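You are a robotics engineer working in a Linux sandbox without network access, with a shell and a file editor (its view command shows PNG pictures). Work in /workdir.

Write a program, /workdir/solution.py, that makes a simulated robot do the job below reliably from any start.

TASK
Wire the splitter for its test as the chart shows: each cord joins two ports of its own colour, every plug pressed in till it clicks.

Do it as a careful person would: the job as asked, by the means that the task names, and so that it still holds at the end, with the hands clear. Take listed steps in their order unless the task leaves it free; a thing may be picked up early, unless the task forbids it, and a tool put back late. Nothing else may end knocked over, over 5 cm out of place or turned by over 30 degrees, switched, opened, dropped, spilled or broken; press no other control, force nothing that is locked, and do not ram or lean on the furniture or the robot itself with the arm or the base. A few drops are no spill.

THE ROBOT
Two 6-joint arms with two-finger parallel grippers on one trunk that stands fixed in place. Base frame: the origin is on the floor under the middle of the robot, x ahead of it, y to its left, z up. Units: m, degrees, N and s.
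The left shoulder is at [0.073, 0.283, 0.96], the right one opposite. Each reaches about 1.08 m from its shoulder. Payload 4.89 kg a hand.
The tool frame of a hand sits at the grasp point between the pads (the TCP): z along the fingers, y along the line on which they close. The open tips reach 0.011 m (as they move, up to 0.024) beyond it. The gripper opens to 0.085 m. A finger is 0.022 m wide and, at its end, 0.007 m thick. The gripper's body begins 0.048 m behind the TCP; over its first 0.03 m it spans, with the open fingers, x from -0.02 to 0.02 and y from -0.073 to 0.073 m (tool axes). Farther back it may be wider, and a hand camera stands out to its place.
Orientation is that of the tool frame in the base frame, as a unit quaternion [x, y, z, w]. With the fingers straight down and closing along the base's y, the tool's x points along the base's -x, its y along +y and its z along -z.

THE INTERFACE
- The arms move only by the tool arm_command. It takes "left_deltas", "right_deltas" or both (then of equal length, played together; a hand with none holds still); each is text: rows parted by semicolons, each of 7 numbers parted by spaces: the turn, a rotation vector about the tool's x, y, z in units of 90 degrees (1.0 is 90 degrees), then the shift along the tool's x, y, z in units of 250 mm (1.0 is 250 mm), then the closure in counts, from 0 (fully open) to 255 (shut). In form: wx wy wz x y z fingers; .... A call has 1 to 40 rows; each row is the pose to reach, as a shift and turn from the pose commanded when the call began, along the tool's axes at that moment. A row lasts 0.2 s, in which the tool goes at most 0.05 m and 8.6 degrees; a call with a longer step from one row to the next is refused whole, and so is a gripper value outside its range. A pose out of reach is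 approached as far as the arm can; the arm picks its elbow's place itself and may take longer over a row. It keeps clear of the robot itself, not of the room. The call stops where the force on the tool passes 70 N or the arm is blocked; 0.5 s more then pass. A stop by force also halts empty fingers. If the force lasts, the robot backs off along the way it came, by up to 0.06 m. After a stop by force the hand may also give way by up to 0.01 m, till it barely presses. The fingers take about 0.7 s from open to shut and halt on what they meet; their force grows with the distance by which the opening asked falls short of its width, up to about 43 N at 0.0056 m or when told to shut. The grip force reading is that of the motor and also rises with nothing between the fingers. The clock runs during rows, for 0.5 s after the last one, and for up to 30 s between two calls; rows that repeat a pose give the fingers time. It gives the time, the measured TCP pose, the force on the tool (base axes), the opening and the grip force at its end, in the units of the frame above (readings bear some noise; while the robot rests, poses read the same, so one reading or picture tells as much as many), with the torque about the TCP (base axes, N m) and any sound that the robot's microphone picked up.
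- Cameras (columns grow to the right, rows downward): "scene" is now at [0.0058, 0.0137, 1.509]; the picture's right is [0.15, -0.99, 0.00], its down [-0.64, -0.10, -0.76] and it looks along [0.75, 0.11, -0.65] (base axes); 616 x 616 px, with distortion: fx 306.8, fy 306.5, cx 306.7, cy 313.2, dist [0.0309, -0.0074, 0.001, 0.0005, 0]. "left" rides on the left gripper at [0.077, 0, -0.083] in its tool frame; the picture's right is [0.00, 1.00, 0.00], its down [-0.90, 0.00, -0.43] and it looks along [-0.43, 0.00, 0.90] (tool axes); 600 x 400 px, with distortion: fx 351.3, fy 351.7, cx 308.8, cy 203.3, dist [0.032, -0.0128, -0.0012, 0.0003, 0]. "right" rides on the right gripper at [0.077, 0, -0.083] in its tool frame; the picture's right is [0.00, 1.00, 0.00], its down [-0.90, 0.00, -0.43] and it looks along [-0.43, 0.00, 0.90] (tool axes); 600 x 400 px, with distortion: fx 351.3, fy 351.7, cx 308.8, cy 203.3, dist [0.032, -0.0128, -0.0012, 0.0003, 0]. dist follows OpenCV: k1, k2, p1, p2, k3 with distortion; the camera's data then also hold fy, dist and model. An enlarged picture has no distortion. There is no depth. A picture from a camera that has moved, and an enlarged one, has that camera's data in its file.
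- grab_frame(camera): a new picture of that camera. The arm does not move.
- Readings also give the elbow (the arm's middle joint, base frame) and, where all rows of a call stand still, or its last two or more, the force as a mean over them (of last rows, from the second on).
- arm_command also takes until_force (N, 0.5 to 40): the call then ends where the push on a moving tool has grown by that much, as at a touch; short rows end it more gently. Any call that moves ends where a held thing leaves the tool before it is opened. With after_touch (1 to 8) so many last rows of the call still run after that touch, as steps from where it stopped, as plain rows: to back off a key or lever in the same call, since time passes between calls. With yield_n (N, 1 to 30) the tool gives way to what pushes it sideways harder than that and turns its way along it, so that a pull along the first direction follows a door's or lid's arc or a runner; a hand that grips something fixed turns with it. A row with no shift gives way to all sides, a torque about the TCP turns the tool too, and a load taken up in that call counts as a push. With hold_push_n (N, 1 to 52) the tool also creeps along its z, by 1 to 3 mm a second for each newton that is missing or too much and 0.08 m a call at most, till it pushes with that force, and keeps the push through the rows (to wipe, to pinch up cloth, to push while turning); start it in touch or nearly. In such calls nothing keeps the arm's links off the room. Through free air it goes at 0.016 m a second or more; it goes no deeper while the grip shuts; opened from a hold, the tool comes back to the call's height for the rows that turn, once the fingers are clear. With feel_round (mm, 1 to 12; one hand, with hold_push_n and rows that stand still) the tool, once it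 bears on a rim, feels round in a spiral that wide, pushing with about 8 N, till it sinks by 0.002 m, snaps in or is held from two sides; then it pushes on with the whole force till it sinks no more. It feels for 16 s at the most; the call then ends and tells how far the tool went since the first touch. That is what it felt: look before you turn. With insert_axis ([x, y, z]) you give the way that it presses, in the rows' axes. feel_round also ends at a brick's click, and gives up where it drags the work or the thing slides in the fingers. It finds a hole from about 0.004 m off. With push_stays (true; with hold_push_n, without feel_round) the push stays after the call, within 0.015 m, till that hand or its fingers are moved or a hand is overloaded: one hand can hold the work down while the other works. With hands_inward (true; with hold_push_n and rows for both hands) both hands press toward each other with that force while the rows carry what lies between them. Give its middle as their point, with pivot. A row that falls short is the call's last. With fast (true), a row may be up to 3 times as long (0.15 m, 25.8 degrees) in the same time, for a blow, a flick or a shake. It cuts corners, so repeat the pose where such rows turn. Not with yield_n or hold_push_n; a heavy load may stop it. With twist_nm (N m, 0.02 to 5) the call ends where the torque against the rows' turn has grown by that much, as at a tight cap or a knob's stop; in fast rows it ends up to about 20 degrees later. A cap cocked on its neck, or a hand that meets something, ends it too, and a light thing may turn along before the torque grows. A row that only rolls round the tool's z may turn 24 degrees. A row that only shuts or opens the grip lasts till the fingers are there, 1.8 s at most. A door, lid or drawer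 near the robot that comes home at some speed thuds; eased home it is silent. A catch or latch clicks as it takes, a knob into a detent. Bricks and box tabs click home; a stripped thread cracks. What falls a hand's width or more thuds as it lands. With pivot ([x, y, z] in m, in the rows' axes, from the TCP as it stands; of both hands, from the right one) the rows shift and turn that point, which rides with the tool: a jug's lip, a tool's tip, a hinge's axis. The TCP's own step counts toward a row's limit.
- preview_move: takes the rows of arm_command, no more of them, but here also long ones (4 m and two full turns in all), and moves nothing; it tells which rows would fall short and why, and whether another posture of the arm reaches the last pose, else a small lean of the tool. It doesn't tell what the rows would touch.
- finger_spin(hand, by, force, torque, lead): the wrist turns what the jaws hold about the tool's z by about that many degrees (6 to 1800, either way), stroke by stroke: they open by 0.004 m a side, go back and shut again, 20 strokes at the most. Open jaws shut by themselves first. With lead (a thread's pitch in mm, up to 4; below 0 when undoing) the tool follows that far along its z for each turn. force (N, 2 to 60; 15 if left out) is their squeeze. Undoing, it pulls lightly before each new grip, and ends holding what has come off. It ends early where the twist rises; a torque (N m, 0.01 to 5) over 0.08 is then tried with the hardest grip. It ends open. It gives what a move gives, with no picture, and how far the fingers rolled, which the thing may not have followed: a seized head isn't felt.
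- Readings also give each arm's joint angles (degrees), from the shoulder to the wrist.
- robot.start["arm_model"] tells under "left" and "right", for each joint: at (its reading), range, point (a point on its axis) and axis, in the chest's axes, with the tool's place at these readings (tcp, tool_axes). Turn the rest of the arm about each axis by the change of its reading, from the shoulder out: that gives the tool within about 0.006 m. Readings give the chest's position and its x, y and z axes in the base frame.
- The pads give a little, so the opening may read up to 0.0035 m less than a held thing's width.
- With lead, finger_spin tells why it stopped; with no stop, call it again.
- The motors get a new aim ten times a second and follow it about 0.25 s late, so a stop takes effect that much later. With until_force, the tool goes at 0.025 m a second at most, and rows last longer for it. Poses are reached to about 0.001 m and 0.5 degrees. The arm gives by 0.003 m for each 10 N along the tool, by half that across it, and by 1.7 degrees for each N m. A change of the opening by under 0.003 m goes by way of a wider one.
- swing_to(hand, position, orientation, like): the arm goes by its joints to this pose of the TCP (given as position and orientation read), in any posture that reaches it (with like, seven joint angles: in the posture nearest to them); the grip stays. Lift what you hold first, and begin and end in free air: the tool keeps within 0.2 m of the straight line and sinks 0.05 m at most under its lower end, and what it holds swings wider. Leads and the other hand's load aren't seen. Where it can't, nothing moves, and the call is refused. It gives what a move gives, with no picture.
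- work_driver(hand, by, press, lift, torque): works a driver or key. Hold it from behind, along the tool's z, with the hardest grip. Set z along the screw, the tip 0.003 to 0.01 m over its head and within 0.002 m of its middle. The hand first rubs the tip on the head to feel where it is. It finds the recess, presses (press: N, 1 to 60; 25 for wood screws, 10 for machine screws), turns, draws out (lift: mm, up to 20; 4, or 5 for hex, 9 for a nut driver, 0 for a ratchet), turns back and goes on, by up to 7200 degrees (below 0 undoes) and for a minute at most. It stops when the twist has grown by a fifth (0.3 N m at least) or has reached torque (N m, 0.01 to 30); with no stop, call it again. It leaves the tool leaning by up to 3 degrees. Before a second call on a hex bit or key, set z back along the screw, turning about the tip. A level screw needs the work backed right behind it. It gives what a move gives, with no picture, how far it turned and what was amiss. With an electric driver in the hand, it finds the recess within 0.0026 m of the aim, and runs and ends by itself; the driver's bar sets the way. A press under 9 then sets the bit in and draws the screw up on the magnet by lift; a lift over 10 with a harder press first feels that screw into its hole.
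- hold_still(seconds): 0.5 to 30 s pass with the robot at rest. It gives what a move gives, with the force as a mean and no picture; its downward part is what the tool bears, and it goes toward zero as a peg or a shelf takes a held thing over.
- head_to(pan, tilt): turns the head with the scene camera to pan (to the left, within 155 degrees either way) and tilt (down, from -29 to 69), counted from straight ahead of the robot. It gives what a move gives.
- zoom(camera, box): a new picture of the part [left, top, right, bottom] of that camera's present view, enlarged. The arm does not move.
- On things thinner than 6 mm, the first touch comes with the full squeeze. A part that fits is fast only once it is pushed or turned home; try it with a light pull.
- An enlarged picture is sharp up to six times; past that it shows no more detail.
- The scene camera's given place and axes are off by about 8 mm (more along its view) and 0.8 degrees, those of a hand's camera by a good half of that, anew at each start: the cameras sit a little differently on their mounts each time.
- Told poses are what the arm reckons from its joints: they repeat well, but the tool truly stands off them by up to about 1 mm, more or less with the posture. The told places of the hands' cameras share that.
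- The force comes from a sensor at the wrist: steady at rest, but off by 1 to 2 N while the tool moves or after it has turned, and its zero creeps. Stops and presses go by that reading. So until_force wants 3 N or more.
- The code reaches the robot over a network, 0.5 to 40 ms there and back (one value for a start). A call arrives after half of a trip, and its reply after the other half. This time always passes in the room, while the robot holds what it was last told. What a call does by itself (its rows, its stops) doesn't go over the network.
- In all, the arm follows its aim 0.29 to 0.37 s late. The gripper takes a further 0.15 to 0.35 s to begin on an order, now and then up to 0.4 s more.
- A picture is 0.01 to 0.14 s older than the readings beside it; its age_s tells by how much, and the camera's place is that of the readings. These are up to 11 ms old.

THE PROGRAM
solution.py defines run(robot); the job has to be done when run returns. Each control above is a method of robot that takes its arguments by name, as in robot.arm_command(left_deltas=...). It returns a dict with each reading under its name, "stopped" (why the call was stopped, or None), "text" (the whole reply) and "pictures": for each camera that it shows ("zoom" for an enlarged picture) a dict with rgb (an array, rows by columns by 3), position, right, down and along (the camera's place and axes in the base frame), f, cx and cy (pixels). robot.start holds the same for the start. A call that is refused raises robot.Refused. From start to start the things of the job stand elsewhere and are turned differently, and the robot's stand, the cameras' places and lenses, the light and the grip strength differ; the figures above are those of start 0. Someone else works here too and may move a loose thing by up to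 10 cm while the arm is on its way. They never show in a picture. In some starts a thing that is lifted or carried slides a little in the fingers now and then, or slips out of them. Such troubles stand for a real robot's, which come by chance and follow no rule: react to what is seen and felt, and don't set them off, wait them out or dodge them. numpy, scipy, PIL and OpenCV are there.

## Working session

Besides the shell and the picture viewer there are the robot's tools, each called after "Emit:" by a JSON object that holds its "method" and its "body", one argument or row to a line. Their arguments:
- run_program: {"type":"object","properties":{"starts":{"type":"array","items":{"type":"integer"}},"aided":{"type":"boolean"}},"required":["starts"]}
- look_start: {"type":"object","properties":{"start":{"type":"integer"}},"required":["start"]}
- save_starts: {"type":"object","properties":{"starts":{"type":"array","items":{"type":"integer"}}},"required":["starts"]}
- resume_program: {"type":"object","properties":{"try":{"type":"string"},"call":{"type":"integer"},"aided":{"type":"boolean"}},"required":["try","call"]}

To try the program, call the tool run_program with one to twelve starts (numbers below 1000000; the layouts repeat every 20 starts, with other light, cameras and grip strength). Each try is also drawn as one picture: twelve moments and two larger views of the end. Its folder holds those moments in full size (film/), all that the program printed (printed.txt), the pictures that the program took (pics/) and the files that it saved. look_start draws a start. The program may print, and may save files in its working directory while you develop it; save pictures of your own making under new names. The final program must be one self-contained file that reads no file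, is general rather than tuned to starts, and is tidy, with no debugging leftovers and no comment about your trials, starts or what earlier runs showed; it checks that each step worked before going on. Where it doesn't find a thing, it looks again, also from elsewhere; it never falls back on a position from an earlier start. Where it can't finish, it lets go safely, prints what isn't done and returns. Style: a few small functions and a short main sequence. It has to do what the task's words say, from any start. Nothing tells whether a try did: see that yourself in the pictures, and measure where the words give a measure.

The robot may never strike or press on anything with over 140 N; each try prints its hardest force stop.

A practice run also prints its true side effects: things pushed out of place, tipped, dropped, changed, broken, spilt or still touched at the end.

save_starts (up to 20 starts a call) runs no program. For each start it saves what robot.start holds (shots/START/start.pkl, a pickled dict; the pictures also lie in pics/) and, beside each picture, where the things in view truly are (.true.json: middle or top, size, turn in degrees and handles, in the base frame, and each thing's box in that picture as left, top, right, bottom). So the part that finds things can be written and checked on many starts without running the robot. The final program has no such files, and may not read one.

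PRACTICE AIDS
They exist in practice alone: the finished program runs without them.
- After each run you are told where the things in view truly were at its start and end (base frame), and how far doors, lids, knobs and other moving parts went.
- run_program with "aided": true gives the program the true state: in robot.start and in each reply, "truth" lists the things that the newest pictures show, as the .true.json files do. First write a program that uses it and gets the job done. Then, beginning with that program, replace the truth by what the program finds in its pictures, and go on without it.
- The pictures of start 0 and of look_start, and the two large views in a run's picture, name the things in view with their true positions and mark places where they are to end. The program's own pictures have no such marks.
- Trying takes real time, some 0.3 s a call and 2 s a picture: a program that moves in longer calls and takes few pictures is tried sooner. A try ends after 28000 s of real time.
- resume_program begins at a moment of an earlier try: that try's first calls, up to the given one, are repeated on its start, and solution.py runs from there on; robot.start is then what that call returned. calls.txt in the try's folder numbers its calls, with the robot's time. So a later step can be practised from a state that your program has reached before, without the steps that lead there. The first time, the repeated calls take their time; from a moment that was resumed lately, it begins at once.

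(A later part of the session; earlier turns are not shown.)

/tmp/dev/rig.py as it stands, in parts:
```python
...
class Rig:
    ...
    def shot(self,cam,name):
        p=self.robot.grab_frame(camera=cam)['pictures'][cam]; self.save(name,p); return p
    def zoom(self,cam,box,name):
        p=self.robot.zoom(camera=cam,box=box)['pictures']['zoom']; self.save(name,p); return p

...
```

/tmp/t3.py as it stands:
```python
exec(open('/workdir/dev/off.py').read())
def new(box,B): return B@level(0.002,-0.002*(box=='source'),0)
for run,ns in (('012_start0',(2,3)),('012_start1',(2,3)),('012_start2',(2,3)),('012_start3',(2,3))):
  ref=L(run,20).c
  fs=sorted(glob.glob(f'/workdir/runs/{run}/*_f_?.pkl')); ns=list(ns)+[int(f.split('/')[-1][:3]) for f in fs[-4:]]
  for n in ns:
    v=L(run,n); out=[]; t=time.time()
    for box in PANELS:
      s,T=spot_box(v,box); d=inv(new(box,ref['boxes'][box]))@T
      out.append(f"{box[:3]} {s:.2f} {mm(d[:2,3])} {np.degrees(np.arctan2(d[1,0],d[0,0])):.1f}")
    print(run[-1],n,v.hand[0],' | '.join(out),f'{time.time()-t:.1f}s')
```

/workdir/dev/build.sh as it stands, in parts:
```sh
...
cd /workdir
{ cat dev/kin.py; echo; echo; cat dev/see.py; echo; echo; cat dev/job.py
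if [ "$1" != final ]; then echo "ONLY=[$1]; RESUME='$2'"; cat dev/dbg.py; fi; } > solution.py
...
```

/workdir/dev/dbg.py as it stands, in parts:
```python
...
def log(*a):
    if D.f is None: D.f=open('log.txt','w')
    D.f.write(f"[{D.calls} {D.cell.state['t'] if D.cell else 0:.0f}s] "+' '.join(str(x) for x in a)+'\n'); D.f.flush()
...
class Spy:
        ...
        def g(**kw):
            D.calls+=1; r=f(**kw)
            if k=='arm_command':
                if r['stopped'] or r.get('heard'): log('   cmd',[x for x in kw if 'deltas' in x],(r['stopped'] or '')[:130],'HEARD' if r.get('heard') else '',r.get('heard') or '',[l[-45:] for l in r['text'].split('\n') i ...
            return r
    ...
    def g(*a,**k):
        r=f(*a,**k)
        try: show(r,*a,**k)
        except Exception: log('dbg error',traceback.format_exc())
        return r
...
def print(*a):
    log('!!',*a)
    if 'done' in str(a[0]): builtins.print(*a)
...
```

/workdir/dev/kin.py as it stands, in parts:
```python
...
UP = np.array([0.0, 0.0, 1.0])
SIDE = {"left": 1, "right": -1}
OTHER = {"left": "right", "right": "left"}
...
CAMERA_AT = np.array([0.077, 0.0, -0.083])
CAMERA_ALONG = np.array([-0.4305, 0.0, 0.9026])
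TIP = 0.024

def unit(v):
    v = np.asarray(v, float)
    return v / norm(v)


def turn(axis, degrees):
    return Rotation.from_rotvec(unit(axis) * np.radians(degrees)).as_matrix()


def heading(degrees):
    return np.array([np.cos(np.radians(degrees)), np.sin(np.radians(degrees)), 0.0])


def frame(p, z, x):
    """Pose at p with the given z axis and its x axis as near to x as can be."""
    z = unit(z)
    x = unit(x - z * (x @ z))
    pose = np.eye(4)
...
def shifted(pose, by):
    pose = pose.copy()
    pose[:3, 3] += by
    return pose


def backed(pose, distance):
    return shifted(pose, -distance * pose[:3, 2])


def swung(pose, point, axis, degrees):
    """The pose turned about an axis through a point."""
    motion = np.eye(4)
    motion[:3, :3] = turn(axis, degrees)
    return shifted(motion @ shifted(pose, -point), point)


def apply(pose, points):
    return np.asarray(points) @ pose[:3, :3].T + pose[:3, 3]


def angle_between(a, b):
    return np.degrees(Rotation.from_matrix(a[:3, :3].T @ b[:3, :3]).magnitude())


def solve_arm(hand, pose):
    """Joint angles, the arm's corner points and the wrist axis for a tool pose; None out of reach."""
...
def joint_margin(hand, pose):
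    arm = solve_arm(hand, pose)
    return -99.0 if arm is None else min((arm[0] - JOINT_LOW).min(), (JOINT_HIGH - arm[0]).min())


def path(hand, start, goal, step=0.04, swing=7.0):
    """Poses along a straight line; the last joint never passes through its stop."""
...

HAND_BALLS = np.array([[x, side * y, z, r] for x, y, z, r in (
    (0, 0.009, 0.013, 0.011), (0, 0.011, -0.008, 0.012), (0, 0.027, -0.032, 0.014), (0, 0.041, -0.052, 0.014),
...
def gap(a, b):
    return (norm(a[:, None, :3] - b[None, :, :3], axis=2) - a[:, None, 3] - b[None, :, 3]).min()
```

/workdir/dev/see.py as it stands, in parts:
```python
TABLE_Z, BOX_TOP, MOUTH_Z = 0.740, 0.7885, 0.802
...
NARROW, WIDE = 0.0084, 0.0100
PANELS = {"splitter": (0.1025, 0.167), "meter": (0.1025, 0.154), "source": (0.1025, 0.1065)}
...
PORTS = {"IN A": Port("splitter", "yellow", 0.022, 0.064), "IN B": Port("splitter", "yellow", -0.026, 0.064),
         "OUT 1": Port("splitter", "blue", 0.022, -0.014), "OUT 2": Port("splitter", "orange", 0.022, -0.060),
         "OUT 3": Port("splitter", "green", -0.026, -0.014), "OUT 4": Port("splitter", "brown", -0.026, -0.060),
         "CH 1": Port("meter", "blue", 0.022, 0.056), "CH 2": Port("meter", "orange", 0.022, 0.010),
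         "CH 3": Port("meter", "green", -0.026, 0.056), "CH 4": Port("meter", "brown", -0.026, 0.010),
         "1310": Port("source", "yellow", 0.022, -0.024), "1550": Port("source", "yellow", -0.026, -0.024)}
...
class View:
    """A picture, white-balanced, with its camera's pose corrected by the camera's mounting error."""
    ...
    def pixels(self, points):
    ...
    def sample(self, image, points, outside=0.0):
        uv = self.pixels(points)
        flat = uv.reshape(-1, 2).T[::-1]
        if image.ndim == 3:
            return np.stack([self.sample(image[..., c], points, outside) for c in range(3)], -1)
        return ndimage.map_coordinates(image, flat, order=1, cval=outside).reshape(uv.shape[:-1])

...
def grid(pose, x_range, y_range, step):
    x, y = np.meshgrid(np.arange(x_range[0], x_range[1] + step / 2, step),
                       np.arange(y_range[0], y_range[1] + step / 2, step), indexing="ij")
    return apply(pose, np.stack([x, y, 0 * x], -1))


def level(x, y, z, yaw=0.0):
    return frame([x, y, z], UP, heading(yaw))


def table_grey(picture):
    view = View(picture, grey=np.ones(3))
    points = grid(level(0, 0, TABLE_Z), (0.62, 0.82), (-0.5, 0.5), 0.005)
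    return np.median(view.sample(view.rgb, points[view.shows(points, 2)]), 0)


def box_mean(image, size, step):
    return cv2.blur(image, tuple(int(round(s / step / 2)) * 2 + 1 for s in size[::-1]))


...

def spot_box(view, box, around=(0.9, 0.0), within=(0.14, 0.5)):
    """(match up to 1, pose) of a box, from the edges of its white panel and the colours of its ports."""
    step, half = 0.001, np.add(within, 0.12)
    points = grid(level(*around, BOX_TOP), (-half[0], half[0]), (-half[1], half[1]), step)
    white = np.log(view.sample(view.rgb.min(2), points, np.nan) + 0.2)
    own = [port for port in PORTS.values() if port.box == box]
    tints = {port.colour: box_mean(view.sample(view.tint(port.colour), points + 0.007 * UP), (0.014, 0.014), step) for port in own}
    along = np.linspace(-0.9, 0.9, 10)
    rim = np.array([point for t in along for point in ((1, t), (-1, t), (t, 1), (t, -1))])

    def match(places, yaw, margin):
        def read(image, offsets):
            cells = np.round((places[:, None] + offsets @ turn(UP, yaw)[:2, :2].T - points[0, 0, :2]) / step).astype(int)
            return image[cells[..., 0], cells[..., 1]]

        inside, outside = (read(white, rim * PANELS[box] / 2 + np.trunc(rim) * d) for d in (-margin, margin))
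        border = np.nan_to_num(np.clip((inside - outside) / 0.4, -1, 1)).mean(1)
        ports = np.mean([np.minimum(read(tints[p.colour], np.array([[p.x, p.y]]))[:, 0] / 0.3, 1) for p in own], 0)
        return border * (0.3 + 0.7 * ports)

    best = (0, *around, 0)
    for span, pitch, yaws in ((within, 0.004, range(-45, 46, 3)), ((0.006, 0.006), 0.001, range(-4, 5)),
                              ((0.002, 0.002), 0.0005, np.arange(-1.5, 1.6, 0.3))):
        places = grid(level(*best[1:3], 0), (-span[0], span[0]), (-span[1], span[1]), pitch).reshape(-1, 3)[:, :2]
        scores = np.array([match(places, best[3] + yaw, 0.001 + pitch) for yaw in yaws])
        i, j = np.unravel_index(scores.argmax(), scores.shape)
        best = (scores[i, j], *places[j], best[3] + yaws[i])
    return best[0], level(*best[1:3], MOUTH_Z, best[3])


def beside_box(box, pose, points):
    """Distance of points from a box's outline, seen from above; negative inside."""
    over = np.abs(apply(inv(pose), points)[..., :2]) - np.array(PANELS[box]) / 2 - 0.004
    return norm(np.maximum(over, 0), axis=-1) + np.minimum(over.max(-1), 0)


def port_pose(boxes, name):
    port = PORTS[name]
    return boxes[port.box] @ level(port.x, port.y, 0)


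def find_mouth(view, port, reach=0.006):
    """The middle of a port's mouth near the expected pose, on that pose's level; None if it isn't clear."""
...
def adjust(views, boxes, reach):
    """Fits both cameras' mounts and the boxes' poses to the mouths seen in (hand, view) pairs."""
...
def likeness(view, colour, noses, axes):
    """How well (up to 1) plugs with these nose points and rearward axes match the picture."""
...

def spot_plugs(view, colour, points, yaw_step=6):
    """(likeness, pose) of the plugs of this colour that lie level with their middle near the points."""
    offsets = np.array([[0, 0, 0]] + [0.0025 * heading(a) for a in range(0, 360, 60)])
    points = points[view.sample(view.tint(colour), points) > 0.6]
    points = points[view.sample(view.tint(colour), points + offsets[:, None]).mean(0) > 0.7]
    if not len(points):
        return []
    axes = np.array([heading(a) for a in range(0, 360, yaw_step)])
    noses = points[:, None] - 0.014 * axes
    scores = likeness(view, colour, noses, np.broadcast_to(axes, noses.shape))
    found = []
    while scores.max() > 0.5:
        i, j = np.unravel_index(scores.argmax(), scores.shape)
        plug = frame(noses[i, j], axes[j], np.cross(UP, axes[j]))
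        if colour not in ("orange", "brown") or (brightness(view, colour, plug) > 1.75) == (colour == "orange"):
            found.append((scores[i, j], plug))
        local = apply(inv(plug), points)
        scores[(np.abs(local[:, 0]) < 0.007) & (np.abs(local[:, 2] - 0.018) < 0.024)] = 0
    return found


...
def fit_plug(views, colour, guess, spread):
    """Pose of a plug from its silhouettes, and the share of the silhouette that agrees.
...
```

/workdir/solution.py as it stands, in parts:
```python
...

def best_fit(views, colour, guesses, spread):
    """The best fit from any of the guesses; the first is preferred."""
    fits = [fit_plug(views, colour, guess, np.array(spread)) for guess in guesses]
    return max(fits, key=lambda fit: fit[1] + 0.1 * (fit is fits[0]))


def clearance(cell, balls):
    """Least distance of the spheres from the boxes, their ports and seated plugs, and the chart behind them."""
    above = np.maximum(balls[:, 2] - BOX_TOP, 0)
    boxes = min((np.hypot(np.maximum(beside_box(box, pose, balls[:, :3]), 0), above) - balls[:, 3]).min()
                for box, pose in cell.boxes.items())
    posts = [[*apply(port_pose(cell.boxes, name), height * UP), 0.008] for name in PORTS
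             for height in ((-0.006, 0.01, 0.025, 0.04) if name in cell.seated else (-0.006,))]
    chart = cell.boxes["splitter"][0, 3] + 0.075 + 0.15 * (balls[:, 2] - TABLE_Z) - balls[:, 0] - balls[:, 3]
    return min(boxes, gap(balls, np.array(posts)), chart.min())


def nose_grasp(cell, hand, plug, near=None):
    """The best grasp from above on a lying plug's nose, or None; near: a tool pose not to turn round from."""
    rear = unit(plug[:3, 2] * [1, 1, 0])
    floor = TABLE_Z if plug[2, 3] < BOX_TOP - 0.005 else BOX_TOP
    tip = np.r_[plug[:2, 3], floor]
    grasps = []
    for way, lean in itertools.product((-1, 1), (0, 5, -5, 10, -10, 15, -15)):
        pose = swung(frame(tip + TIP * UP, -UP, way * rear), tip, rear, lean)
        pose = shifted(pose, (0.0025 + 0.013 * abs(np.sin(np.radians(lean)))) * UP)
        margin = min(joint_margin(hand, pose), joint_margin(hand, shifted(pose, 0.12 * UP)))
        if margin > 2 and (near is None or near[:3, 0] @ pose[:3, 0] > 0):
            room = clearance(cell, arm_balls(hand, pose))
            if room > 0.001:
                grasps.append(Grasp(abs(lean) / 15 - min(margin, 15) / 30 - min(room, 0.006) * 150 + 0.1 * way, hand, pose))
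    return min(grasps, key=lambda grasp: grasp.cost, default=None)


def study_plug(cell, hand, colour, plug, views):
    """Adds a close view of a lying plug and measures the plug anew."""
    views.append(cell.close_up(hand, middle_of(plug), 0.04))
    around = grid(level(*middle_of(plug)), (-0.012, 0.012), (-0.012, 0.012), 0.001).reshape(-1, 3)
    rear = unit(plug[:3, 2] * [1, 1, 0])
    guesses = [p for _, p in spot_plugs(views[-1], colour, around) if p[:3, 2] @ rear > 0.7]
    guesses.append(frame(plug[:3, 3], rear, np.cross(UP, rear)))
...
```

```bash
cd /workdir && python3 - <<'E'
s=open('dev/kin.py').read()
a=s.index('HAND_BALLS ='); b=s.index('def gap')
s=s[:a]+'''FINGER_BALLS = np.array([[x, side * y, z, 0.0035] for x in (-0.0075, 0, 0.0075) for side in (1, -1)
                         for y, z in ((0.0125, 0.0205), (0.016, 0.009), (0.018, -0.004), (0.0185, -0.017))])
HAND_BALLS = np.array([[0, side * y, z, r] for side in (1, -1) for y, z, r in (
    (0.027, -0.032, 0.014), (0.041, -0.052, 0.014), (0.053, -0.072, 0.014), (0.02, -0.08, 0.025))] + [
    (0, 0, -0.12, 0.042), (0, 0, -0.16, 0.04), (0, 0, -0.2, 0.045), (0, 0, -0.25, 0.06),
    (-0.042, 0, -0.105, 0.026), (0.08, 0, -0.101, 0.023), (0.052, 0, -0.117, 0.018)])


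def placed_balls(pose, balls):
    return np.c_[apply(pose, balls[:, :3]), balls[:, 3]]


def arm_balls(hand, pose):
    """Spheres (x, y, z, radius) that cover the forearm, the wrist and the hand without its fingers."""
    corners = solve_arm(hand, pose)[1]
    links = np.vstack([np.linspace(corners[i], corners[i + 1], n) for i, n in enumerate((8, 3, 2))])
    return np.vstack([placed_balls(pose, HAND_BALLS), np.c_[links, np.full(len(links), 0.062)]])


'''+s[b:]
s=s.replace('''def heading(degrees):
    return np.array([np.cos(np.radians(degrees)), np.sin(np.radians(degrees)), 0.0])
''','''def heading(degrees):
    angle = np.radians(degrees)
    return np.stack([np.cos(angle), np.sin(angle), 0 * angle], -1)


def yaw_of(direction):
    return np.degrees(np.arctan2(direction[1], direction[0]))
''')
s=s.replace("CAMERA_ALONG = np.array([-0.4305, 0.0, 0.9026])\nTIP = 0.024","CAMERA_TILT = 25.5\nTIP = 0.024")
open('dev/kin.py','w').write(s)

s=open('dev/see.py').read()
a=s.index('def spot_box'); b=s.index('def beside_box')
s=s[:a]+'''def spot_box(view, box, around=(0.9, 0.0), within=(0.14, 0.5)):
    """(match up to 1, pose) of a box, from the edges of its white panel and the colours of its ports."""
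    step, half = 0.001, np.add(within, 0.12)
    points = grid(level(*around, BOX_TOP), (-half[0], half[0]), (-half[1], half[1]), step)
    white = np.log(view.sample(view.rgb.min(2), points, np.nan) + 0.2)
    own = [port for port in PORTS.values() if port.box == box]
    tints = {colour: box_mean(view.sample(view.tint(colour), points + 0.007 * UP), (0.014, 0.014), step)
             for colour in {port.colour for port in own}}
    rim = np.array([point for t in np.linspace(-0.9, 0.9, 10) for point in ((1, t), (-1, t), (t, 1), (t, -1))])

    def cells(offsets):
        return np.round(offsets / step).astype(int) @ [white.shape[1], 1]

    def match(middles, yaw, margin):
        def read(image, offsets):
            return image.ravel()[middles[:, None] + cells(offsets @ turn(UP, yaw)[:2, :2].T)]

        inside, outside = (read(white, rim * PANELS[box] / 2 + np.trunc(rim) * d) for d in (-margin, margin))
        border = np.nan_to_num(np.clip((inside - outside) / 0.4, -1, 1)).mean(1)
        ports = np.mean([np.minimum(read(tints[p.colour], np.array([[p.x, p.y]]))[:, 0] / 0.3, 1) for p in own], 0)
        return border * (0.3 + 0.7 * ports)

    place, yaw = around, 0
    for span, pitch, turns in ((within, 0.004, np.arange(-45, 46, 3)), ((0.006, 0.006), step, np.arange(-4, 4.1, 0.5))):
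        places = grid(level(*place, 0), (-span[0], span[0]), (-span[1], span[1]), pitch).reshape(-1, 3)[:, :2]
        scores = np.array([match(cells(places - points[0, 0, :2]), yaw + by, 0.0005 + pitch) for by in turns])
        best = np.nonzero(scores > scores.max() - (0.03 if pitch == step else 1e-6))
        yaw, place = yaw + np.median(turns[best[0]]), np.median(places[best[1]], 0)
    return scores.max(), level(*place, MOUTH_Z, yaw)


'''+s[b:]
s=s.replace("axes = np.array([heading(a) for a in range(0, 360, yaw_step)])","axes = heading(np.arange(0, 360, 6))").replace("def spot_plugs(view, colour, points, yaw_step=6)","def spot_plugs(view, colour, points)")
s+='''

def best_fit(views, colour, guesses, spread):
    """The best fit from any of the guesses; the first is preferred."""
    fits = [fit_plug(views, colour, guess, np.array(spread)) for guess in guesses]
    return max(fits, key=lambda fit: fit[1] + 0.05 * (fit is fits[0]))


def fit_held(views, colour, plug, normal):
    """Fits a plug that may have slid and turned between pads with this normal."""
    slides = grid(frame([0, 0, 0], normal, plug[:3, 2]), (-0.008, 0.008), (-0.008, 0.008), 0.001).reshape(-1, 3)
    guesses = []
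    for degrees in range(-28, 29, 4):
        turned = swung(plug, middle_of(plug), normal, degrees)
        noses, axes = turned[:3, 3] + slides, np.broadcast_to(turned[:3, 2], slides.shape)
        scores = sum(likeness(view, colour, noses, axes) for view in views) - 10 * norm(slides, axis=1) - abs(degrees) / 400
        guesses.append((scores.max(), shifted(turned, slides[scores.argmax()])))
    guesses = [guess for _, guess in sorted(guesses, key=lambda g: -g[0])[:2]]
    stiff = np.abs(plug[:3, :3].T @ normal)
    return best_fit(views, colour, [plug] + guesses, np.r_[0.002 - 0.001 * stiff, 2 + 4 * stiff])


def middle_of(plug):
    return apply(plug, [0, 0, 0.018])


def floor_of(point):
    """The height of the surface on which a thing at this point lies."""
    return TABLE_Z if point[2] < BOX_TOP - 0.005 else BOX_TOP


def agreed_tint(views, points, colour=None):
    """The colour that all views which show these points see there."""
    return np.nan_to_num(np.fmin.reduce([view.sample(view.tint(colour), points, np.nan) for view in views]))


def trace_cord(views, colour, plug, length):
    """(point, direction) every 6 mm along the cord of a lying plug, as far as it lies on the same surface."""
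    point, yaw = np.r_[apply(plug, 0.042 * UP)[:2], floor_of(plug[:3, 3]) + 0.003], yaw_of(plug[:3, 2])
    bends, trace = np.arange(-40, 41, 4), []
    while len(trace) * 0.006 < length:
        ahead = point + heading(yaw + bends)[:, None] * np.array([0.003, 0.006, 0.009, 0.012])[:, None]
        scores = agreed_tint(views, ahead, colour).mean(1) - np.abs(bends) / 400
        if scores.max() < 0.15:
            break
        point, yaw = ahead[scores.argmax(), 1], yaw + bends[scores.argmax()]
        trace.append((point, heading(yaw)))
    return trace


def clutter(views, point, along, width):
    """The share of the fingers' room, beside a thing of this width at this point, that other things take."""
    room = grid(frame(np.r_[point[:2], floor_of(point) + 0.003], UP, along), (-0.012, 0.012), (-0.016, 0.016), 0.001)
    return agreed_tint(views, room[:, np.abs(np.arange(-16, 17)) / 1000 > width / 2 + 0.002]).mean()
'''
open('dev/see.py','w').write(s)
E
cat > dev/job.py <<'E'
CHART = [("1310", "IN A"), ("CH 1", "OUT 1"), ("CH 2", "OUT 2"), ("CH 4", "OUT 4"), ("CH 3", "OUT 3"), ("1550", "IN B")]
OTHER_END = {a: b for ends in CHART for a, b in (ends, ends[::-1])}
AJAR, OPEN, SHUT = 200, 170, 255
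SEAT_DEPTH = 0.0087
FLIP = np.diag([-1.0, -1.0, 1.0, 1.0])
Grasp = namedtuple("Grasp", "cost hand pose lean")


class Trouble(Exception):
    """A step didn't work."""


def pointing_down(x, y, z, yaw=180):
    return frame([x, y, z], -UP, heading(yaw))


def looking(target, distance, yaw, pitch):
    """Tool pose whose camera looks at the target, leaning by pitch from the vertical."""
    along = np.sin(np.radians(pitch)) * heading(yaw) - np.cos(np.radians(pitch)) * UP
    pose = frame([0, 0, 0], turn(heading(yaw + 90), CAMERA_TILT - pitch) @ -UP, -heading(yaw))
    return shifted(pose, target - distance * along - pose[:3, :3] @ CAMERA_AT)


def parked(hand):
    return pointing_down(0.55, 0.40 * SIDE[hand], 1.0)


def lookouts(side):
    return [pointing_down(0.67, 0.19 * side, 1.0),
            looking(np.array([0.76, 0.08 * side, TABLE_Z]), 0.33, -30 * side, 35),
            looking(np.array([0.84, 0.2 * side, TABLE_Z]), 0.33, 0, 25),
            looking(np.array([0.72, 0.36 * side, TABLE_Z]), 0.33, 20 * side, 20)]


class Cell:
    """The robot, with what has been learnt about its cameras and the work."""

    def __init__(self, robot):
        self.robot, self.state = robot, robot.start
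        self.closure = dict.fromkeys(SIDE, AJAR)
        self.mounts = dict.fromkeys(SIDE, np.eye(4))
        self.lenses = {hand: (View(robot.start["pictures"][hand]), self.pose(hand)) for hand in SIDE}
        self.grey, self.boxes, self.overview = {}, {}, []
        self.held = {}  # hand: pose of the plug in its tool frame
        self.places = {}  # port: where its plug was last known to be
        self.awkward = []  # places where taking a plug has been tried
        self.seated, self.heard = set(), set()

    def pose(self, hand):
        pose = np.eye(4)
        pose[:3, :3] = Rotation.from_quat(self.state[hand + "_orientation"]).as_matrix()
        pose[:3, 3] = self.state[hand + "_position"]
        return pose

    def plug(self, hand):
        return self.pose(hand) @ self.held[hand]

    def rows(self, hand, poses):
        steps = inv(self.pose(hand)) @ np.array(poses)
        rows = np.c_[Rotation.from_matrix(steps[:, :3, :3]).as_rotvec(degrees=True) / 90, steps[:, :3, 3] / 0.25]
        return "; ".join(" ".join(f"{v:.5f}" for v in row) + f" {self.closure[hand]}" for row in rows)

    def play(self, routes, **options):
        """Plays each hand's poses; tells why it stopped early, if it did."""
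        count = max(map(len, routes.values()))
        for first in range(0, count, 40):
            deltas = {hand + "_deltas": self.rows(hand, [route[min(k, len(route) - 1)] for k in range(count)[first:first + 40]])
                      for hand, route in routes.items()}
            try:
                self.state = self.robot.arm_command(**deltas, **options)
            except self.robot.Refused as refusal:
                raise Trouble(f"a move was refused: {refusal}")
            self.heard |= {sound for sound in ("snap", "pop") if sound in str(self.state.get("heard"))}
            if self.state["stopped"]:
                return self.state["stopped"]
        return None

    def route(self, hand, goals, step):
        poses = [self.pose(hand)]
        for goal in goals:
            leg = path(hand, poses[-1], goal, step)
            if leg is None:
                raise Trouble(f"the {hand} hand has no way to its goal")
            poses += leg
        return poses[1:]

    def move(self, hand, *goals, other=None, step=0.04):
        """Moves a hand through the goals, and the other hand to its goal at the same time."""
        targets = {hand: goals} if other is None else {hand: goals, OTHER[hand]: [other]}
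        stop = self.play({name: self.route(name, goals, step) for name, goals in targets.items()})
        if stop or norm(self.pose(hand)[:3, 3] - goals[-1][:3, 3]) > 0.006:
            raise Trouble(stop or f"the {hand} hand fell short of its goal")

    def feel(self, hand, *goals, force=6, slack=0.003):
        """Moves slowly and stops at a touch, which may only come within slack of the last goal."""
        self.play({hand: self.route(hand, goals, 0.005)}, until_force=force)
        if norm(self.pose(hand)[:3, 3] - goals[-1][:3, 3]) > slack:
            raise Trouble(f"something is in the way of the {hand} hand")

    def fingers(self, hand, closure):
        self.closure[hand] = closure
        self.held.pop(hand, None)
        self.play({hand: [self.pose(hand)]})
        return self.state[hand + "_opening"]

    def picture(self, hand):
        picture = self.robot.grab_frame(camera=hand)["pictures"][hand]
        if hand not in self.grey:
            self.grey[hand] = table_grey(picture)
        return picture

    def view(self, hand, picture=None):
        picture = picture or self.picture(hand)
        return View(picture, self.mounts[hand], self.grey[hand])

    def close_up(self, hand, point, radius):
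        """An enlarged view of the space within this radius of a point."""
        lens, tool = self.lenses[hand]
        point = apply(tool @ inv(self.pose(hand)), point)
        size = np.array(lens.rgb.shape[1::-1])
        half = np.clip(radius * lens.focal[0] / norm(point - lens.eye) / size[1], 1 / 12, 1 / 2) * size
        middle = np.clip(lens.pixels(point), half, size - half)
        box = [int(v) for v in np.r_[middle - half, middle + half]]
        return self.view(hand, self.robot.zoom(camera=hand, box=box)["pictures"]["zoom"])


def clearance(cell, hand, pose):
    """Least distance of an arm from the boxes, their ports and plugs, the chart and (the fingers aside) the table."""
    arm = arm_balls(hand, pose)
    balls = np.vstack([arm, placed_balls(pose, FINGER_BALLS)])
    above = np.maximum(balls[:, 2] - BOX_TOP, 0)
    boxes = min((np.hypot(np.maximum(beside_box(box, place, balls[:, :3]), 0), above) - balls[:, 3]).min()
                for box, place in cell.boxes.items())
    posts = [[*(port_pose(cell.boxes, name)[:3, 3] + height * UP), 0.008] for name in PORTS
             for height in ((-0.006, 0.006, 0.018, 0.03, 0.042) if name in cell.seated else (-0.006,))]
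    chart = cell.chart + 0.15 * (balls[:, 2] - TABLE_Z) - balls[:, 0] - balls[:, 3]
    return min(boxes, gap(balls, np.array(posts)), chart.min(), (arm[:, 2] - arm[:, 3]).min() - TABLE_Z)


def passable(cell, hand, stops, other=None, room=0.015):
    """Whether a hand can go through these poses, clear of its joints' stops, the work and the other arm."""
    other = arm_balls(OTHER[hand], parked(OTHER[hand]) if other is None else other)
    if any(joint_margin(hand, pose) < 2 for pose in stops[1:]):
        return False
    legs = [path(hand, start, goal, 0.05, 15) for start, goal in zip(stops, stops[1:])]
    return all(legs) and all(joint_margin(hand, pose) > 0 and gap(arm_balls(hand, pose), other) > 0.01
                             and clearance(cell, hand, pose) > room for pose in itertools.chain(*legs))


def go_to_one(cell, hand, poses):
    """Moves a hand to the first of these poses that it can get to; tells whether there was one."""
    pose = next((p for p in poses if passable(cell, hand, [cell.pose(hand), p], cell.pose(OTHER[hand]))), None)
    if pose is not None:
        cell.move(hand, pose)
    return pose is not None


def find_boxes(cell):
    """Finds the three boxes from one viewpoint after another; gives the pictures."""
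    pictures, found = [], dict.fromkeys(PANELS, (0, None))
    for y, distance, pitch in ((0.18, 0.33, 35), (0.24, 0.30, 45), (0.2, 0.38, 25)):
        poses = [looking(np.array([0.9, y * side, MOUTH_Z]), distance, 0, pitch) for side in SIDE.values()]
        cell.move("left", poses[0], other=poses[1])
        for hand in SIDE:
            pictures.append((hand, cell.picture(hand)))
            for box in PANELS:
                found[box] = max(found[box], spot_box(cell.view(*pictures[-1]), box), key=lambda f: f[0])
        if min(match for match, _ in found.values()) > 0.7:
            break
    if min(match for match, _ in found.values()) < 0.5:
        raise Trouble("the three boxes weren't found")
    cell.boxes = {box: pose for box, (_, pose) in found.items()}
    return pictures


def calibrate(cell):
    """Measures the boxes and the cameras' mounts from the ports, seen from several sides."""
    cell.move("left", lookouts(1)[0], other=lookouts(-1)[0])
    for hand in SIDE:
        cell.picture(hand)
    pictures = find_boxes(cell)
    for hand, outer in (("left", "1310"), ("right", "CH 2")):
        cell.move(OTHER[hand], parked(OTHER[hand]))
        target = (cell.boxes["splitter"] + port_pose(cell.boxes, outer))[:3, 3] / 2
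        target[1] = max(target[1] * SIDE[hand], 0.05) * SIDE[hand]
        for yaw, pitch in ((45, 30), (25, 50), (0, 25), (-20, 52), (-45, 30), (-75, 35)):
            pose = looking(target, 0.23, yaw * SIDE[hand], pitch)
            if joint_margin(hand, pose) > 3:
                cell.move(hand, pose)
                pictures.append((hand, cell.picture(hand)))
    for reach in (0.012, 0.004, 0.002):
        cell.mounts, cell.boxes, seen = adjust([(shot[0], cell.view(*shot)) for shot in pictures], cell.boxes, reach)
    cell.chart = np.median([pose[0, 3] for pose in cell.boxes.values()]) + 0.073


def track_box(cell, view, box):
    """Follows a box that has been moved; tells whether the view shows it."""
    match, pose = spot_box(view, box, cell.boxes[box][:2, 3], (0.11, 0.11))
    if match > 0.5 and (norm(pose[:2, 3] - cell.boxes[box][:2, 3]) > 0.003 or angle_between(pose, cell.boxes[box]) > 2):
        cell.boxes[box] = pose
    return match > 0.5


def resting_places(cell):
    """Points all over the table and the boxes, at the height of the middle of a plug that lies there."""
    points = grid(level(0, 0, WIDE / 2), (0.56, 1.0), (-0.6, 0.6), 0.0015)
    outside = np.min([beside_box(box, pose, points) for box, pose in cell.boxes.items()], 0)
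    return (points + np.where(outside < 0, BOX_TOP, TABLE_Z)[..., None] * UP)[np.abs(outside) > 0.003]


def find_plugs(cell, colour, count):
    """The loose plugs of a colour, best match first; looks from elsewhere till there are enough."""
    points, sightings, cell.overview = resting_places(cell), [], []
    posts = np.array([port_pose(cell.boxes, name)[:3, 3] + height * UP for name, port in PORTS.items()
                      if port.colour == colour for height in ((-0.008, 0.005, 0.018) if name in cell.seated else (-0.008,))])
    for left, right, bar in zip(lookouts(1), lookouts(-1), (0.8, 0.75, 0.7, 0.55)):
        cell.move("left", left, other=right)
        for hand in SIDE:
            view = cell.view(hand)
            cell.overview.append(view)
            sightings += [(score, plug) for score, plug in spot_plugs(view, colour, points)
                          if norm(np.cross(posts - view.eye, unit(middle_of(plug) - view.eye)), axis=1).min() > 0.012]
        plugs = []
        for score, plug in sorted(sightings, key=lambda s: -s[0]):
            if score > bar and all(norm(middle_of(plug) - middle_of(p)) > 0.012 for p in plugs):
                plugs.append(plug)
        if len(plugs) >= count:
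            break
    return plugs[:count]


def kinship(cell, colour, a, b):
    """How much two lying plugs look like the two ends of one cord."""
    traced = any(norm(point - apply(far, 0.05 * UP)) < 0.007 and direction @ far[:3, 2] < -0.5
                 for view in cell.overview[:4] for near, far in ((a, b), (b, a))
                 for point, direction in trace_cord([view], colour, near, 0.45)[40:])
    return 4 * traced + a[:3, 2] @ b[:3, 2] - np.log(0.01 + abs(norm(middle_of(a) - middle_of(b)) - 0.037)) - 3


def plugs_for(cell, name):
    """The loose plugs of this port's cord. Cords of one colour are told apart by where their plugs were."""
    colour = PORTS[name].colour
    ports = [other for other, port in PORTS.items() if port.colour == colour and other not in cell.seated]
    plugs = find_plugs(cell, colour, len(ports))
    ours = [port for port in ports if port in (name, OTHER_END[name])]
    if len(plugs) < len(ports) > len(ours) and name not in cell.places:
        raise Trouble(f"not all {colour} plugs were found")
    kin = {(i, j): kinship(cell, colour, plugs[i], plugs[j]) if ports != ours else 0
           for i, j in itertools.combinations(range(len(plugs)), 2)}

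    def mismatch(order):
        moved = sum(np.log(0.005 + norm(middle_of(plug) - cell.places[port])) if port in cell.places
                    else -0.1 * plug[0, 3] * (port in ours) for port, plug in zip(order, plugs))
        return moved - sum(value for (i, j), value in kin.items() if OTHER_END[order[i]] == order[j])

    found = dict(zip(min(itertools.permutations(ports, len(plugs)), key=mismatch), plugs))
    cell.places.update({port: middle_of(plug) for port, plug in found.items()})
    if not any(port in found for port in ours):
        raise Trouble(f"no loose {colour} plug was found")
    return {port: plug for port, plug in found.items() if port in ours}


def top_grasps(cell, hand, point, along, leans, pitches=(0,), lift=0.0025):
    """The grasps from above on a thing that lies at this point, closing across this direction."""
    tip, along = np.r_[point[:2], floor_of(point)], unit(along * [1, 1, 0])
    across, grasps = np.cross(UP, along), []
    for way, lean, pitch in itertools.product((-1, 1), leans, pitches):
        pose = swung(swung(frame(tip + TIP * UP, -UP, way * along), tip, along, lean), tip, across, pitch)
        pose = shifted(pose, (lift + np.abs(pose[2, :2]) @ [0.011, 0.015]) * UP)
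        margin = min(joint_margin(hand, pose), joint_margin(hand, shifted(pose, 0.12 * UP)))
        for aside in (0, 0.0025, -0.0025) if margin > 2 else ():
            moved = shifted(pose, aside * across)
            room = min(clearance(cell, hand, shifted(moved, rise * UP)) for rise in (0, 0.02))
            if room > 0.0003:
                cost = (abs(lean) + abs(pitch)) / 15 + abs(aside) * 200 - min(margin, 15) / 30 - min(room, 0.004) * 200
                grasps.append(Grasp(cost + 0.1 * way, hand, moved, lean))
                break
    return grasps


def nose_grasp(cell, hand, plug, near=None, failed=()):
    """The best grasp on a lying plug's nose, or None; it keeps off the corners, where the fingers would jam.

    near: a tool pose not to turn round from; failed: leans that have been tried.
    """
    def cost(grasp):
        roll = np.degrees(np.arccos(min(abs(grasp.pose[:3, 1] @ plug[:3, 0]), 1)))
        return grasp.cost + max(28 - abs(roll - 50), 0) / 8 + sum(3 - abs(grasp.lean - lean) / 8 for lean in failed)

    grasps = top_grasps(cell, hand, plug[:3, 3], plug[:3, 2], (0, 8, -8, 15, -15))
    return min((g for g in grasps if near is None or near[:3, 0] @ g.pose[:3, 0] > 0), key=cost, default=None)


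def rear_hold(lean, s=0.017):
    """The tool's pose in a plug's frame when it holds the body across its wide side, leaning off the cord."""
    pose = frame([0, 0, 0], turn([0, 1, 0], -lean) @ -UP, heading(180))
    return shifted(pose, s * UP - pose[:3, :3] @ [0.005, 0, TIP])


def lean_for(cell, hand, name):
    """The least lean with which this hand reaches a port, or None."""
    for lean in (30, 36, 42):
        pose = port_pose(cell.boxes, name) @ rear_hold(lean)
        if min(joint_margin(hand, shifted(pose, rise * UP)) for rise in (-0.015, 0.1)) > 2:
            return lean
    return None


def choose_grasp(cell, plugs, name):
    """(port, grasp) for the plug that can best be taken and passed to a hand that reaches this port, or None."""
    options = []
    for (port, plug), hand in itertools.product(plugs.items(), SIDE):
        lean = lean_for(cell, OTHER[hand], name)
        if lean and all(norm(middle_of(plug) - place) > 0.01 for place in cell.awkward):
            grasp = nose_grasp(cell, hand, plug)
            if grasp:
                options.append((grasp.cost / 2 + lean / 12 + 0.4 * SIDE[hand] * plug[1, 2] - 25 * max(plug[0, 3], 0.74), port, grasp))
    return min(options, key=lambda option: option[0])[1:] if options else None


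def study_plug(cell, hand, colour, plug, views):
    """Adds a close view of a lying plug and measures the plug anew, with its roll."""
    views.append(cell.close_up(hand, middle_of(plug), 0.04))
    around = grid(level(*middle_of(plug)), (-0.012, 0.012), (-0.012, 0.012), 0.001).reshape(-1, 3)
    rear = unit(plug[:3, 2] * [1, 1, 0])
    spotted = [p for _, p in spot_plugs(views[-1], colour, around) if p[:3, 2] @ rear > 0.7]
    plug, _ = best_fit(views, colour, [plug] + spotted[:1], [0.002, 0.002, 0.002, 4, 4, 3])
    rolled = [swung(plug, plug[:3, 3], plug[:3, 2], roll) for roll in range(0, 180, 30)]
    plug, share = best_fit(views, colour, rolled, [0.001, 0.001, 0.001, 3, 3, 12])
    if share < 0.4:
        raise Trouble(f"the {colour} plug isn't where it was seen")
    return plug


def approach(cell, grasp, colour, plug):
    """Brings the fingers over a lying plug's nose, measuring it from two sides on the way; gives its pose."""
    hand, views, over = grasp.hand, [], shifted(grasp.pose, 0.15 * UP)
    cell.closure[hand] = AJAR
    cell.move(hand, over, other=parked(OTHER[hand]))
    upright = frame(grasp.pose[:3, 3] + 0.09 * UP, -UP, grasp.pose[:3, 0])
    go_to_one(cell, hand, [swung(upright, plug[:3, 3], plug[:3, 2], lean) for lean in (35, -35, 20, -20, 0)])
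    plug = study_plug(cell, hand, colour, plug, views)
    grasp = nose_grasp(cell, hand, plug, grasp.pose) or grasp
    cell.move(hand, shifted(grasp.pose, 0.08 * UP))
    cell.feel(hand, shifted(grasp.pose, 0.03 * UP))
    plug = study_plug(cell, hand, colour, plug, views)
    if clutter(views, plug[:3, 3], plug[:3, 2], 0.013) > 0.025:
        raise Trouble(f"a cord lies at the {colour} plug's nose")
    return plug


def pick_up(cell, grasp, colour, plug):
    """Takes a plug by its nose and lifts it."""
    hand, failed = grasp.hand, []
    cell.awkward.append(middle_of(plug))
    plug = approach(cell, grasp, colour, plug)
    for _ in range(3):
        grasp = nose_grasp(cell, hand, plug, grasp.pose, failed)
        if grasp is None:
            raise Trouble(f"the {colour} plug can't be grasped where it lies")
        cell.feel(hand, backed(grasp.pose, 0.014), grasp.pose, force=4)
        width = cell.fingers(hand, SHUT)
        if width < WIDE + 0.0006:
            break
        failed.append(grasp.lean)
        cell.fingers(hand, AJAR)
        cell.move(hand, backed(grasp.pose, 0.016))
    if not 0.0068 < width < WIDE + 0.0006:
        raise Trouble(f"the fingers shut to {width * 1000:.1f} mm, not squarely on the {colour} plug")
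    seen = inv(cell.pose(hand)) @ plug
    held = frame(seen[:3, 3] * [1, 0, 1], seen[:3, 2] * [1, 0, 1], np.array([0.0, 1.0, 0.0]))
    cell.held[hand] = held if width < NARROW + 0.00055 else swung(held, held[:3, 3], held[:3, 2], 90)
    cell.awkward.clear()
    cell.move(hand, shifted(grasp.pose, 0.03 * UP), shifted(grasp.pose, 0.12 * UP), step=0.025)


def tail_of(cell, name):
    """Where the other end of this port's cord is."""
    return cell.places.get(OTHER_END[name], cell.places[name])


def free_spot(cell, name):
    """A place on the table, clear of cords and within the cord's length, where both hands reach a plug."""
    points = grid(level(0, 0, TABLE_Z + 0.003), (0.6, 0.85), (-0.3, 0.3), 0.002)
    tint = np.max([view.sample(view.tint(), points) for view in cell.overview[:2]], 0)
    crowd = box_mean(tint, (0.05, 0.05), 0.002) + box_mean(tint, (0.09, 0.09), 0.002)
    tether, way = (norm((points - place)[..., :2], axis=-1) for place in (tail_of(cell, name), cell.places[name]))
    boxes = np.min([beside_box(box, pose, points) for box, pose in cell.boxes.items()], 0)
    unfit = (np.maximum(np.abs(points[..., 1]) + 1.15 * points[..., 0] - 0.97, 0) + np.maximum(0.65 - points[..., 0], 0)
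             + np.maximum(0.07 - boxes, 0) + np.maximum(tether - 0.27, 0) + np.maximum(0.04 - way, 0))
    return points.reshape(-1, 3)[(3 * crowd + way + 20 * unfit).argmin()]


def lay_down(cell, hand, name):
    """Lays the held plug on a clear part of the table, its cord toward the other end, and lets go."""
    held, spot, start = cell.held[hand], free_spot(cell, name), cell.pose(hand)
    toward = unit((tail_of(cell, name) - spot + 1e-6) * [1, 1, 0])
    options = []
    for yaw in range(0, 360, 15):
        pose = pointing_down(0, 0, TABLE_Z + 0.002 + max(TIP, held[2, 3] + 0.003), yaw)
        pose = shifted(pose, (spot - (pose @ held)[:3, 3]) * [1, 1, 0])
        if joint_margin(hand, pose) > 3:
            twist = abs(solve_arm(hand, pose)[0][5] - solve_arm(hand, start)[0][5])
            options.append((twist / 120 - unit((pose @ held)[:3, 2] * [1, 1, 0]) @ toward, pose))
    for _, pose in sorted(options, key=lambda option: option[0]):
        over = shifted(pose, max(start[2, 3] - pose[2, 3], 0.06) * UP)
        if passable(cell, hand, [start, over, pose], cell.pose(OTHER[hand]), room=0.002):
            cell.move(hand, over, shifted(pose, 0.04 * UP), step=0.03)
            cell.feel(hand, pose, force=4, slack=0.02)
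            cell.fingers(hand, AJAR)
            cell.places[name] = spot
            cell.move(hand, shifted(cell.pose(hand), 0.03 * UP), shifted(cell.pose(hand), 0.18 * UP), step=0.03)
            return
    raise Trouble("no way to lay the plug down")


def relocate(cell, name, plug):
    """Takes a plug that lies badly wherever it or its cord can be gripped, and lays it down in the clear."""
    colour, views = PORTS[name].colour, []
    hand = "left" if plug[1, 3] > 0 else "right"
    cell.awkward.clear()
    cell.move(OTHER[hand], parked(OTHER[hand]))
    for side in (1, -1):
        if go_to_one(cell, hand, [looking(apply(plug, 0.06 * UP), 0.27, side * yaw, 25) for yaw in (60, 40, 20, 0)]):
            views.append(cell.view(hand))
    views = views or cell.overview
    stations = [(apply(plug, s * UP), plug[:3, 2], width, cost) for s, width, cost in
                ((0.003, 0.013, 0.5), (0.018, 0.013, 0), (0.036, 0.008, 0.3))]
    stations += [(*station, 0.005, 0.6 + k / 5) for k, station in enumerate(trace_cord(views, colour, plug, 0.13)[2::2])]
    pitches = (0,) if floor_of(plug[:3, 3]) == TABLE_Z else (0, 20, -20)
    options = [(cost + 25 * clutter(views, point, along, width) + grasp.cost / 2 + np.random.rand() / 2, grasp, point, along)
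               for (point, along, width, cost), taker in itertools.product(stations, SIDE)
               for grasp in top_grasps(cell, taker, point, along, (0, 12, -12) if width > 0.006 else (0, 5, -5), pitches, 0.0005)]
    if not options:
        raise Trouble(f"neither hand can get at the {colour} plug or its cord")
    _, grasp, point, along = min(options, key=lambda option: option[0])
    hand = grasp.hand
    cell.closure[hand] = AJAR
    cell.move(OTHER[hand], parked(OTHER[hand]))
    cell.move(hand, shifted(grasp.pose, 0.15 * UP), shifted(grasp.pose, 0.07 * UP))
    cell.feel(hand, grasp.pose, force=4, slack=0.005)
    if cell.fingers(hand, SHUT) < 0.001:
        raise Trouble(f"the fingers missed the {colour} plug and its cord")
    nose = point - min(norm(point - plug[:3, 3]), 0.06) * along
    cell.held[hand] = inv(cell.pose(hand)) @ frame(nose, along, UP)
    cell.move(hand, shifted(cell.pose(hand), 0.06 * UP), step=0.02)
    lay_down(cell, hand, name)


def showing(cell, name):
    """The pose of a plug held upright in front of this port's box."""
    pose = cell.boxes[PORTS[name].box].copy()
    pose[:3, 3] = pose[0, 3] - 0.11, np.clip(port_pose(cell.boxes, name)[1, 3], -0.22, 0.22), 0.90
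    return pose


def meetings(cell, giver, hold, name, spot):
    """(cost, giver's pose, plug's pose) of the ways in which both hands can hold the plug at this spot."""
    taker = OTHER[giver]
    now, goal = solve_arm(giver, cell.pose(giver))[0], solve_arm(taker, port_pose(cell.boxes, name) @ hold)[0]
    hang = unit(3 * (tail_of(cell, name) - spot) * (OTHER_END[name] in cell.seated) - UP)
    for rise, azimuth, roll in itertools.product((-40, -20, 0, 20, 40, 55, 70), range(0, 360, 15), range(0, 360, 20)):
        rear = np.cos(np.radians(rise)) * heading(azimuth) + np.sin(np.radians(rise)) * UP
        plug = frame(spot, rear, turn(rear, roll) @ UP)
        taking = plug @ hold
        if taking[2, 2] > 0.1 or taking[1, 2] * SIDE[taker] > 0.3 or joint_margin(taker, taking) < 6:
            continue
        for giving in (plug @ flip @ inv(cell.held[giver]) for flip in (np.eye(4), FLIP)):
            margin = min(joint_margin(giver, giving), joint_margin(taker, taking)) if giving[2, 2] < -0.1 else 0
            if margin > 6:
                apart = gap(arm_balls(giver, giving), arm_balls(taker, taking))
                travel = np.abs(solve_arm(giver, giving)[0] - now).sum() + np.abs(solve_arm(taker, taking)[0] - goal).sum()
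                cord = abs(plug[2, 1]) / 2 - 2 * min(plug[:3, 0] @ hang, 0.5)
                if apart > 0.012:
                    yield travel / 300 + cord - min(margin, 20) / 20 - min(apart, 0.04) * 30, giving, plug


def standoff(taking):
    return shifted(backed(taking, 0.1), 0.03 * UP)


def plan_handover(cell, giver, hold, name):
    """The giver's and the plug's pose at which the other hand can best take the plug for this port."""
    taker = OTHER[giver]
    y = np.clip((tail_of(cell, name)[1] + port_pose(cell.boxes, name)[1, 3]) / 2, -0.14, 0.14)
    for spot in ([0.71, y, 0.90], [0.67, y / 2, 0.94]):
        for _, giving, plug in sorted(meetings(cell, giver, hold, name, np.array(spot)), key=lambda plan: plan[0])[:40]:
            taking = plug @ hold
            if (passable(cell, giver, [cell.pose(giver), giving], room=0.03)
                    and passable(cell, taker, [parked(taker), standoff(taking), taking], giving, 0.03)
                    and passable(cell, giver, [giving, backed(giving, 0.09), parked(giver)], taking, 0.03)
                    and passable(cell, taker, [taking, showing(cell, name) @ hold], room=0.03)):
                return giving, plug
    raise Trouble("no way to pass the plug from hand to hand")


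def measure_hold(cell, hand, colour):
    """Measures with both cameras how the plug sits in this hand; gives its pose."""
    views = [cell.close_up(name, middle_of(cell.plug(hand)), 0.032) for name in SIDE]
    plug, share = fit_held(views, colour, cell.plug(hand), cell.pose(hand)[:3, 1])
    if share < 0.35:
        raise Trouble(f"the {colour} plug isn't seen in the {hand} hand")
    cell.held[hand] = inv(cell.pose(hand)) @ plug
    return plug


def finger_ends(held):
    """How far behind the held plug's nose the two corners of a fingertip are."""
    return apply(inv(held), [[0.011, 0, TIP], [-0.011, 0, TIP]])[:, 2]


def hand_over(cell, giver, name):
    """Passes the plug to the other hand, which takes it from behind."""
    taker, colour = OTHER[giver], PORTS[name].colour
    lean = lean_for(cell, taker, name)
    giving, plug = plan_handover(cell, giver, rear_hold(lean), name)
    cell.move(giver, giving)
    cell.held[giver] = inv(giving) @ plug
    cell.closure[taker] = OPEN
    cell.move(taker, standoff(plug @ rear_hold(lean)), backed(plug @ rear_hold(lean), 0.045))
    plug = measure_hold(cell, giver, colour)
    covered = finger_ends(cell.held[giver]).max()
    if covered > 0.0175:
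        raise Trouble(f"the {colour} plug sits too deep in the {giver} hand")
    taking = plug @ rear_hold(lean, max(covered + 0.0055, 0.017))
    cell.move(taker, backed(taking, 0.03), step=0.015)
    cell.feel(taker, taking)
    width = cell.fingers(taker, SHUT)
    if abs(width - WIDE) > 0.0008:
        raise Trouble(f"the {taker} hand shut to {width * 1000:.1f} mm on the {colour} plug")
    cell.held[taker] = inv(cell.pose(taker)) @ plug
    cell.fingers(giver, OPEN)
    cell.move(giver, backed(cell.pose(giver), 0.03), backed(cell.pose(giver), 0.09), parked(giver))


def inspect(cell, hand, name):
    """Shows the held plug to the other hand's camera, in front of its box; tells whether the box was seen."""
    free, plug = OTHER[hand], showing(cell, name)
    cell.move(hand, plug @ inv(cell.held[hand]))
    go_to_one(cell, free, [looking(apply(plug, 0.01 * UP), distance, yaw * SIDE[hand], pitch) for distance in (0.22, 0.28)
                           for pitch in (78, 68) for yaw in (75, 60, 45)])
    measure_hold(cell, hand, PORTS[name].colour)
    if finger_ends(cell.held[hand]).min() < SEAT_DEPTH + 0.002 or not -0.97 < cell.held[hand][2, 2] < -0.6:
        raise Trouble(f"the {PORTS[name].colour} plug has slipped in the {hand} hand")
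    cell.move(free, parked(free))
    return track_box(cell, cell.view(hand), PORTS[name].box)


def over_port(cell, hand, name, height):
    return shifted(port_pose(cell.boxes, name) @ inv(cell.held[hand]), height * UP)


def aim(cell, hand, name):
    """Measures the held plug and the mouth under it in one view; tells whether the mouth was seen."""
    port = port_pose(cell.boxes, name)
    view = cell.close_up(hand, apply(port, 0.024 * UP), 0.04)
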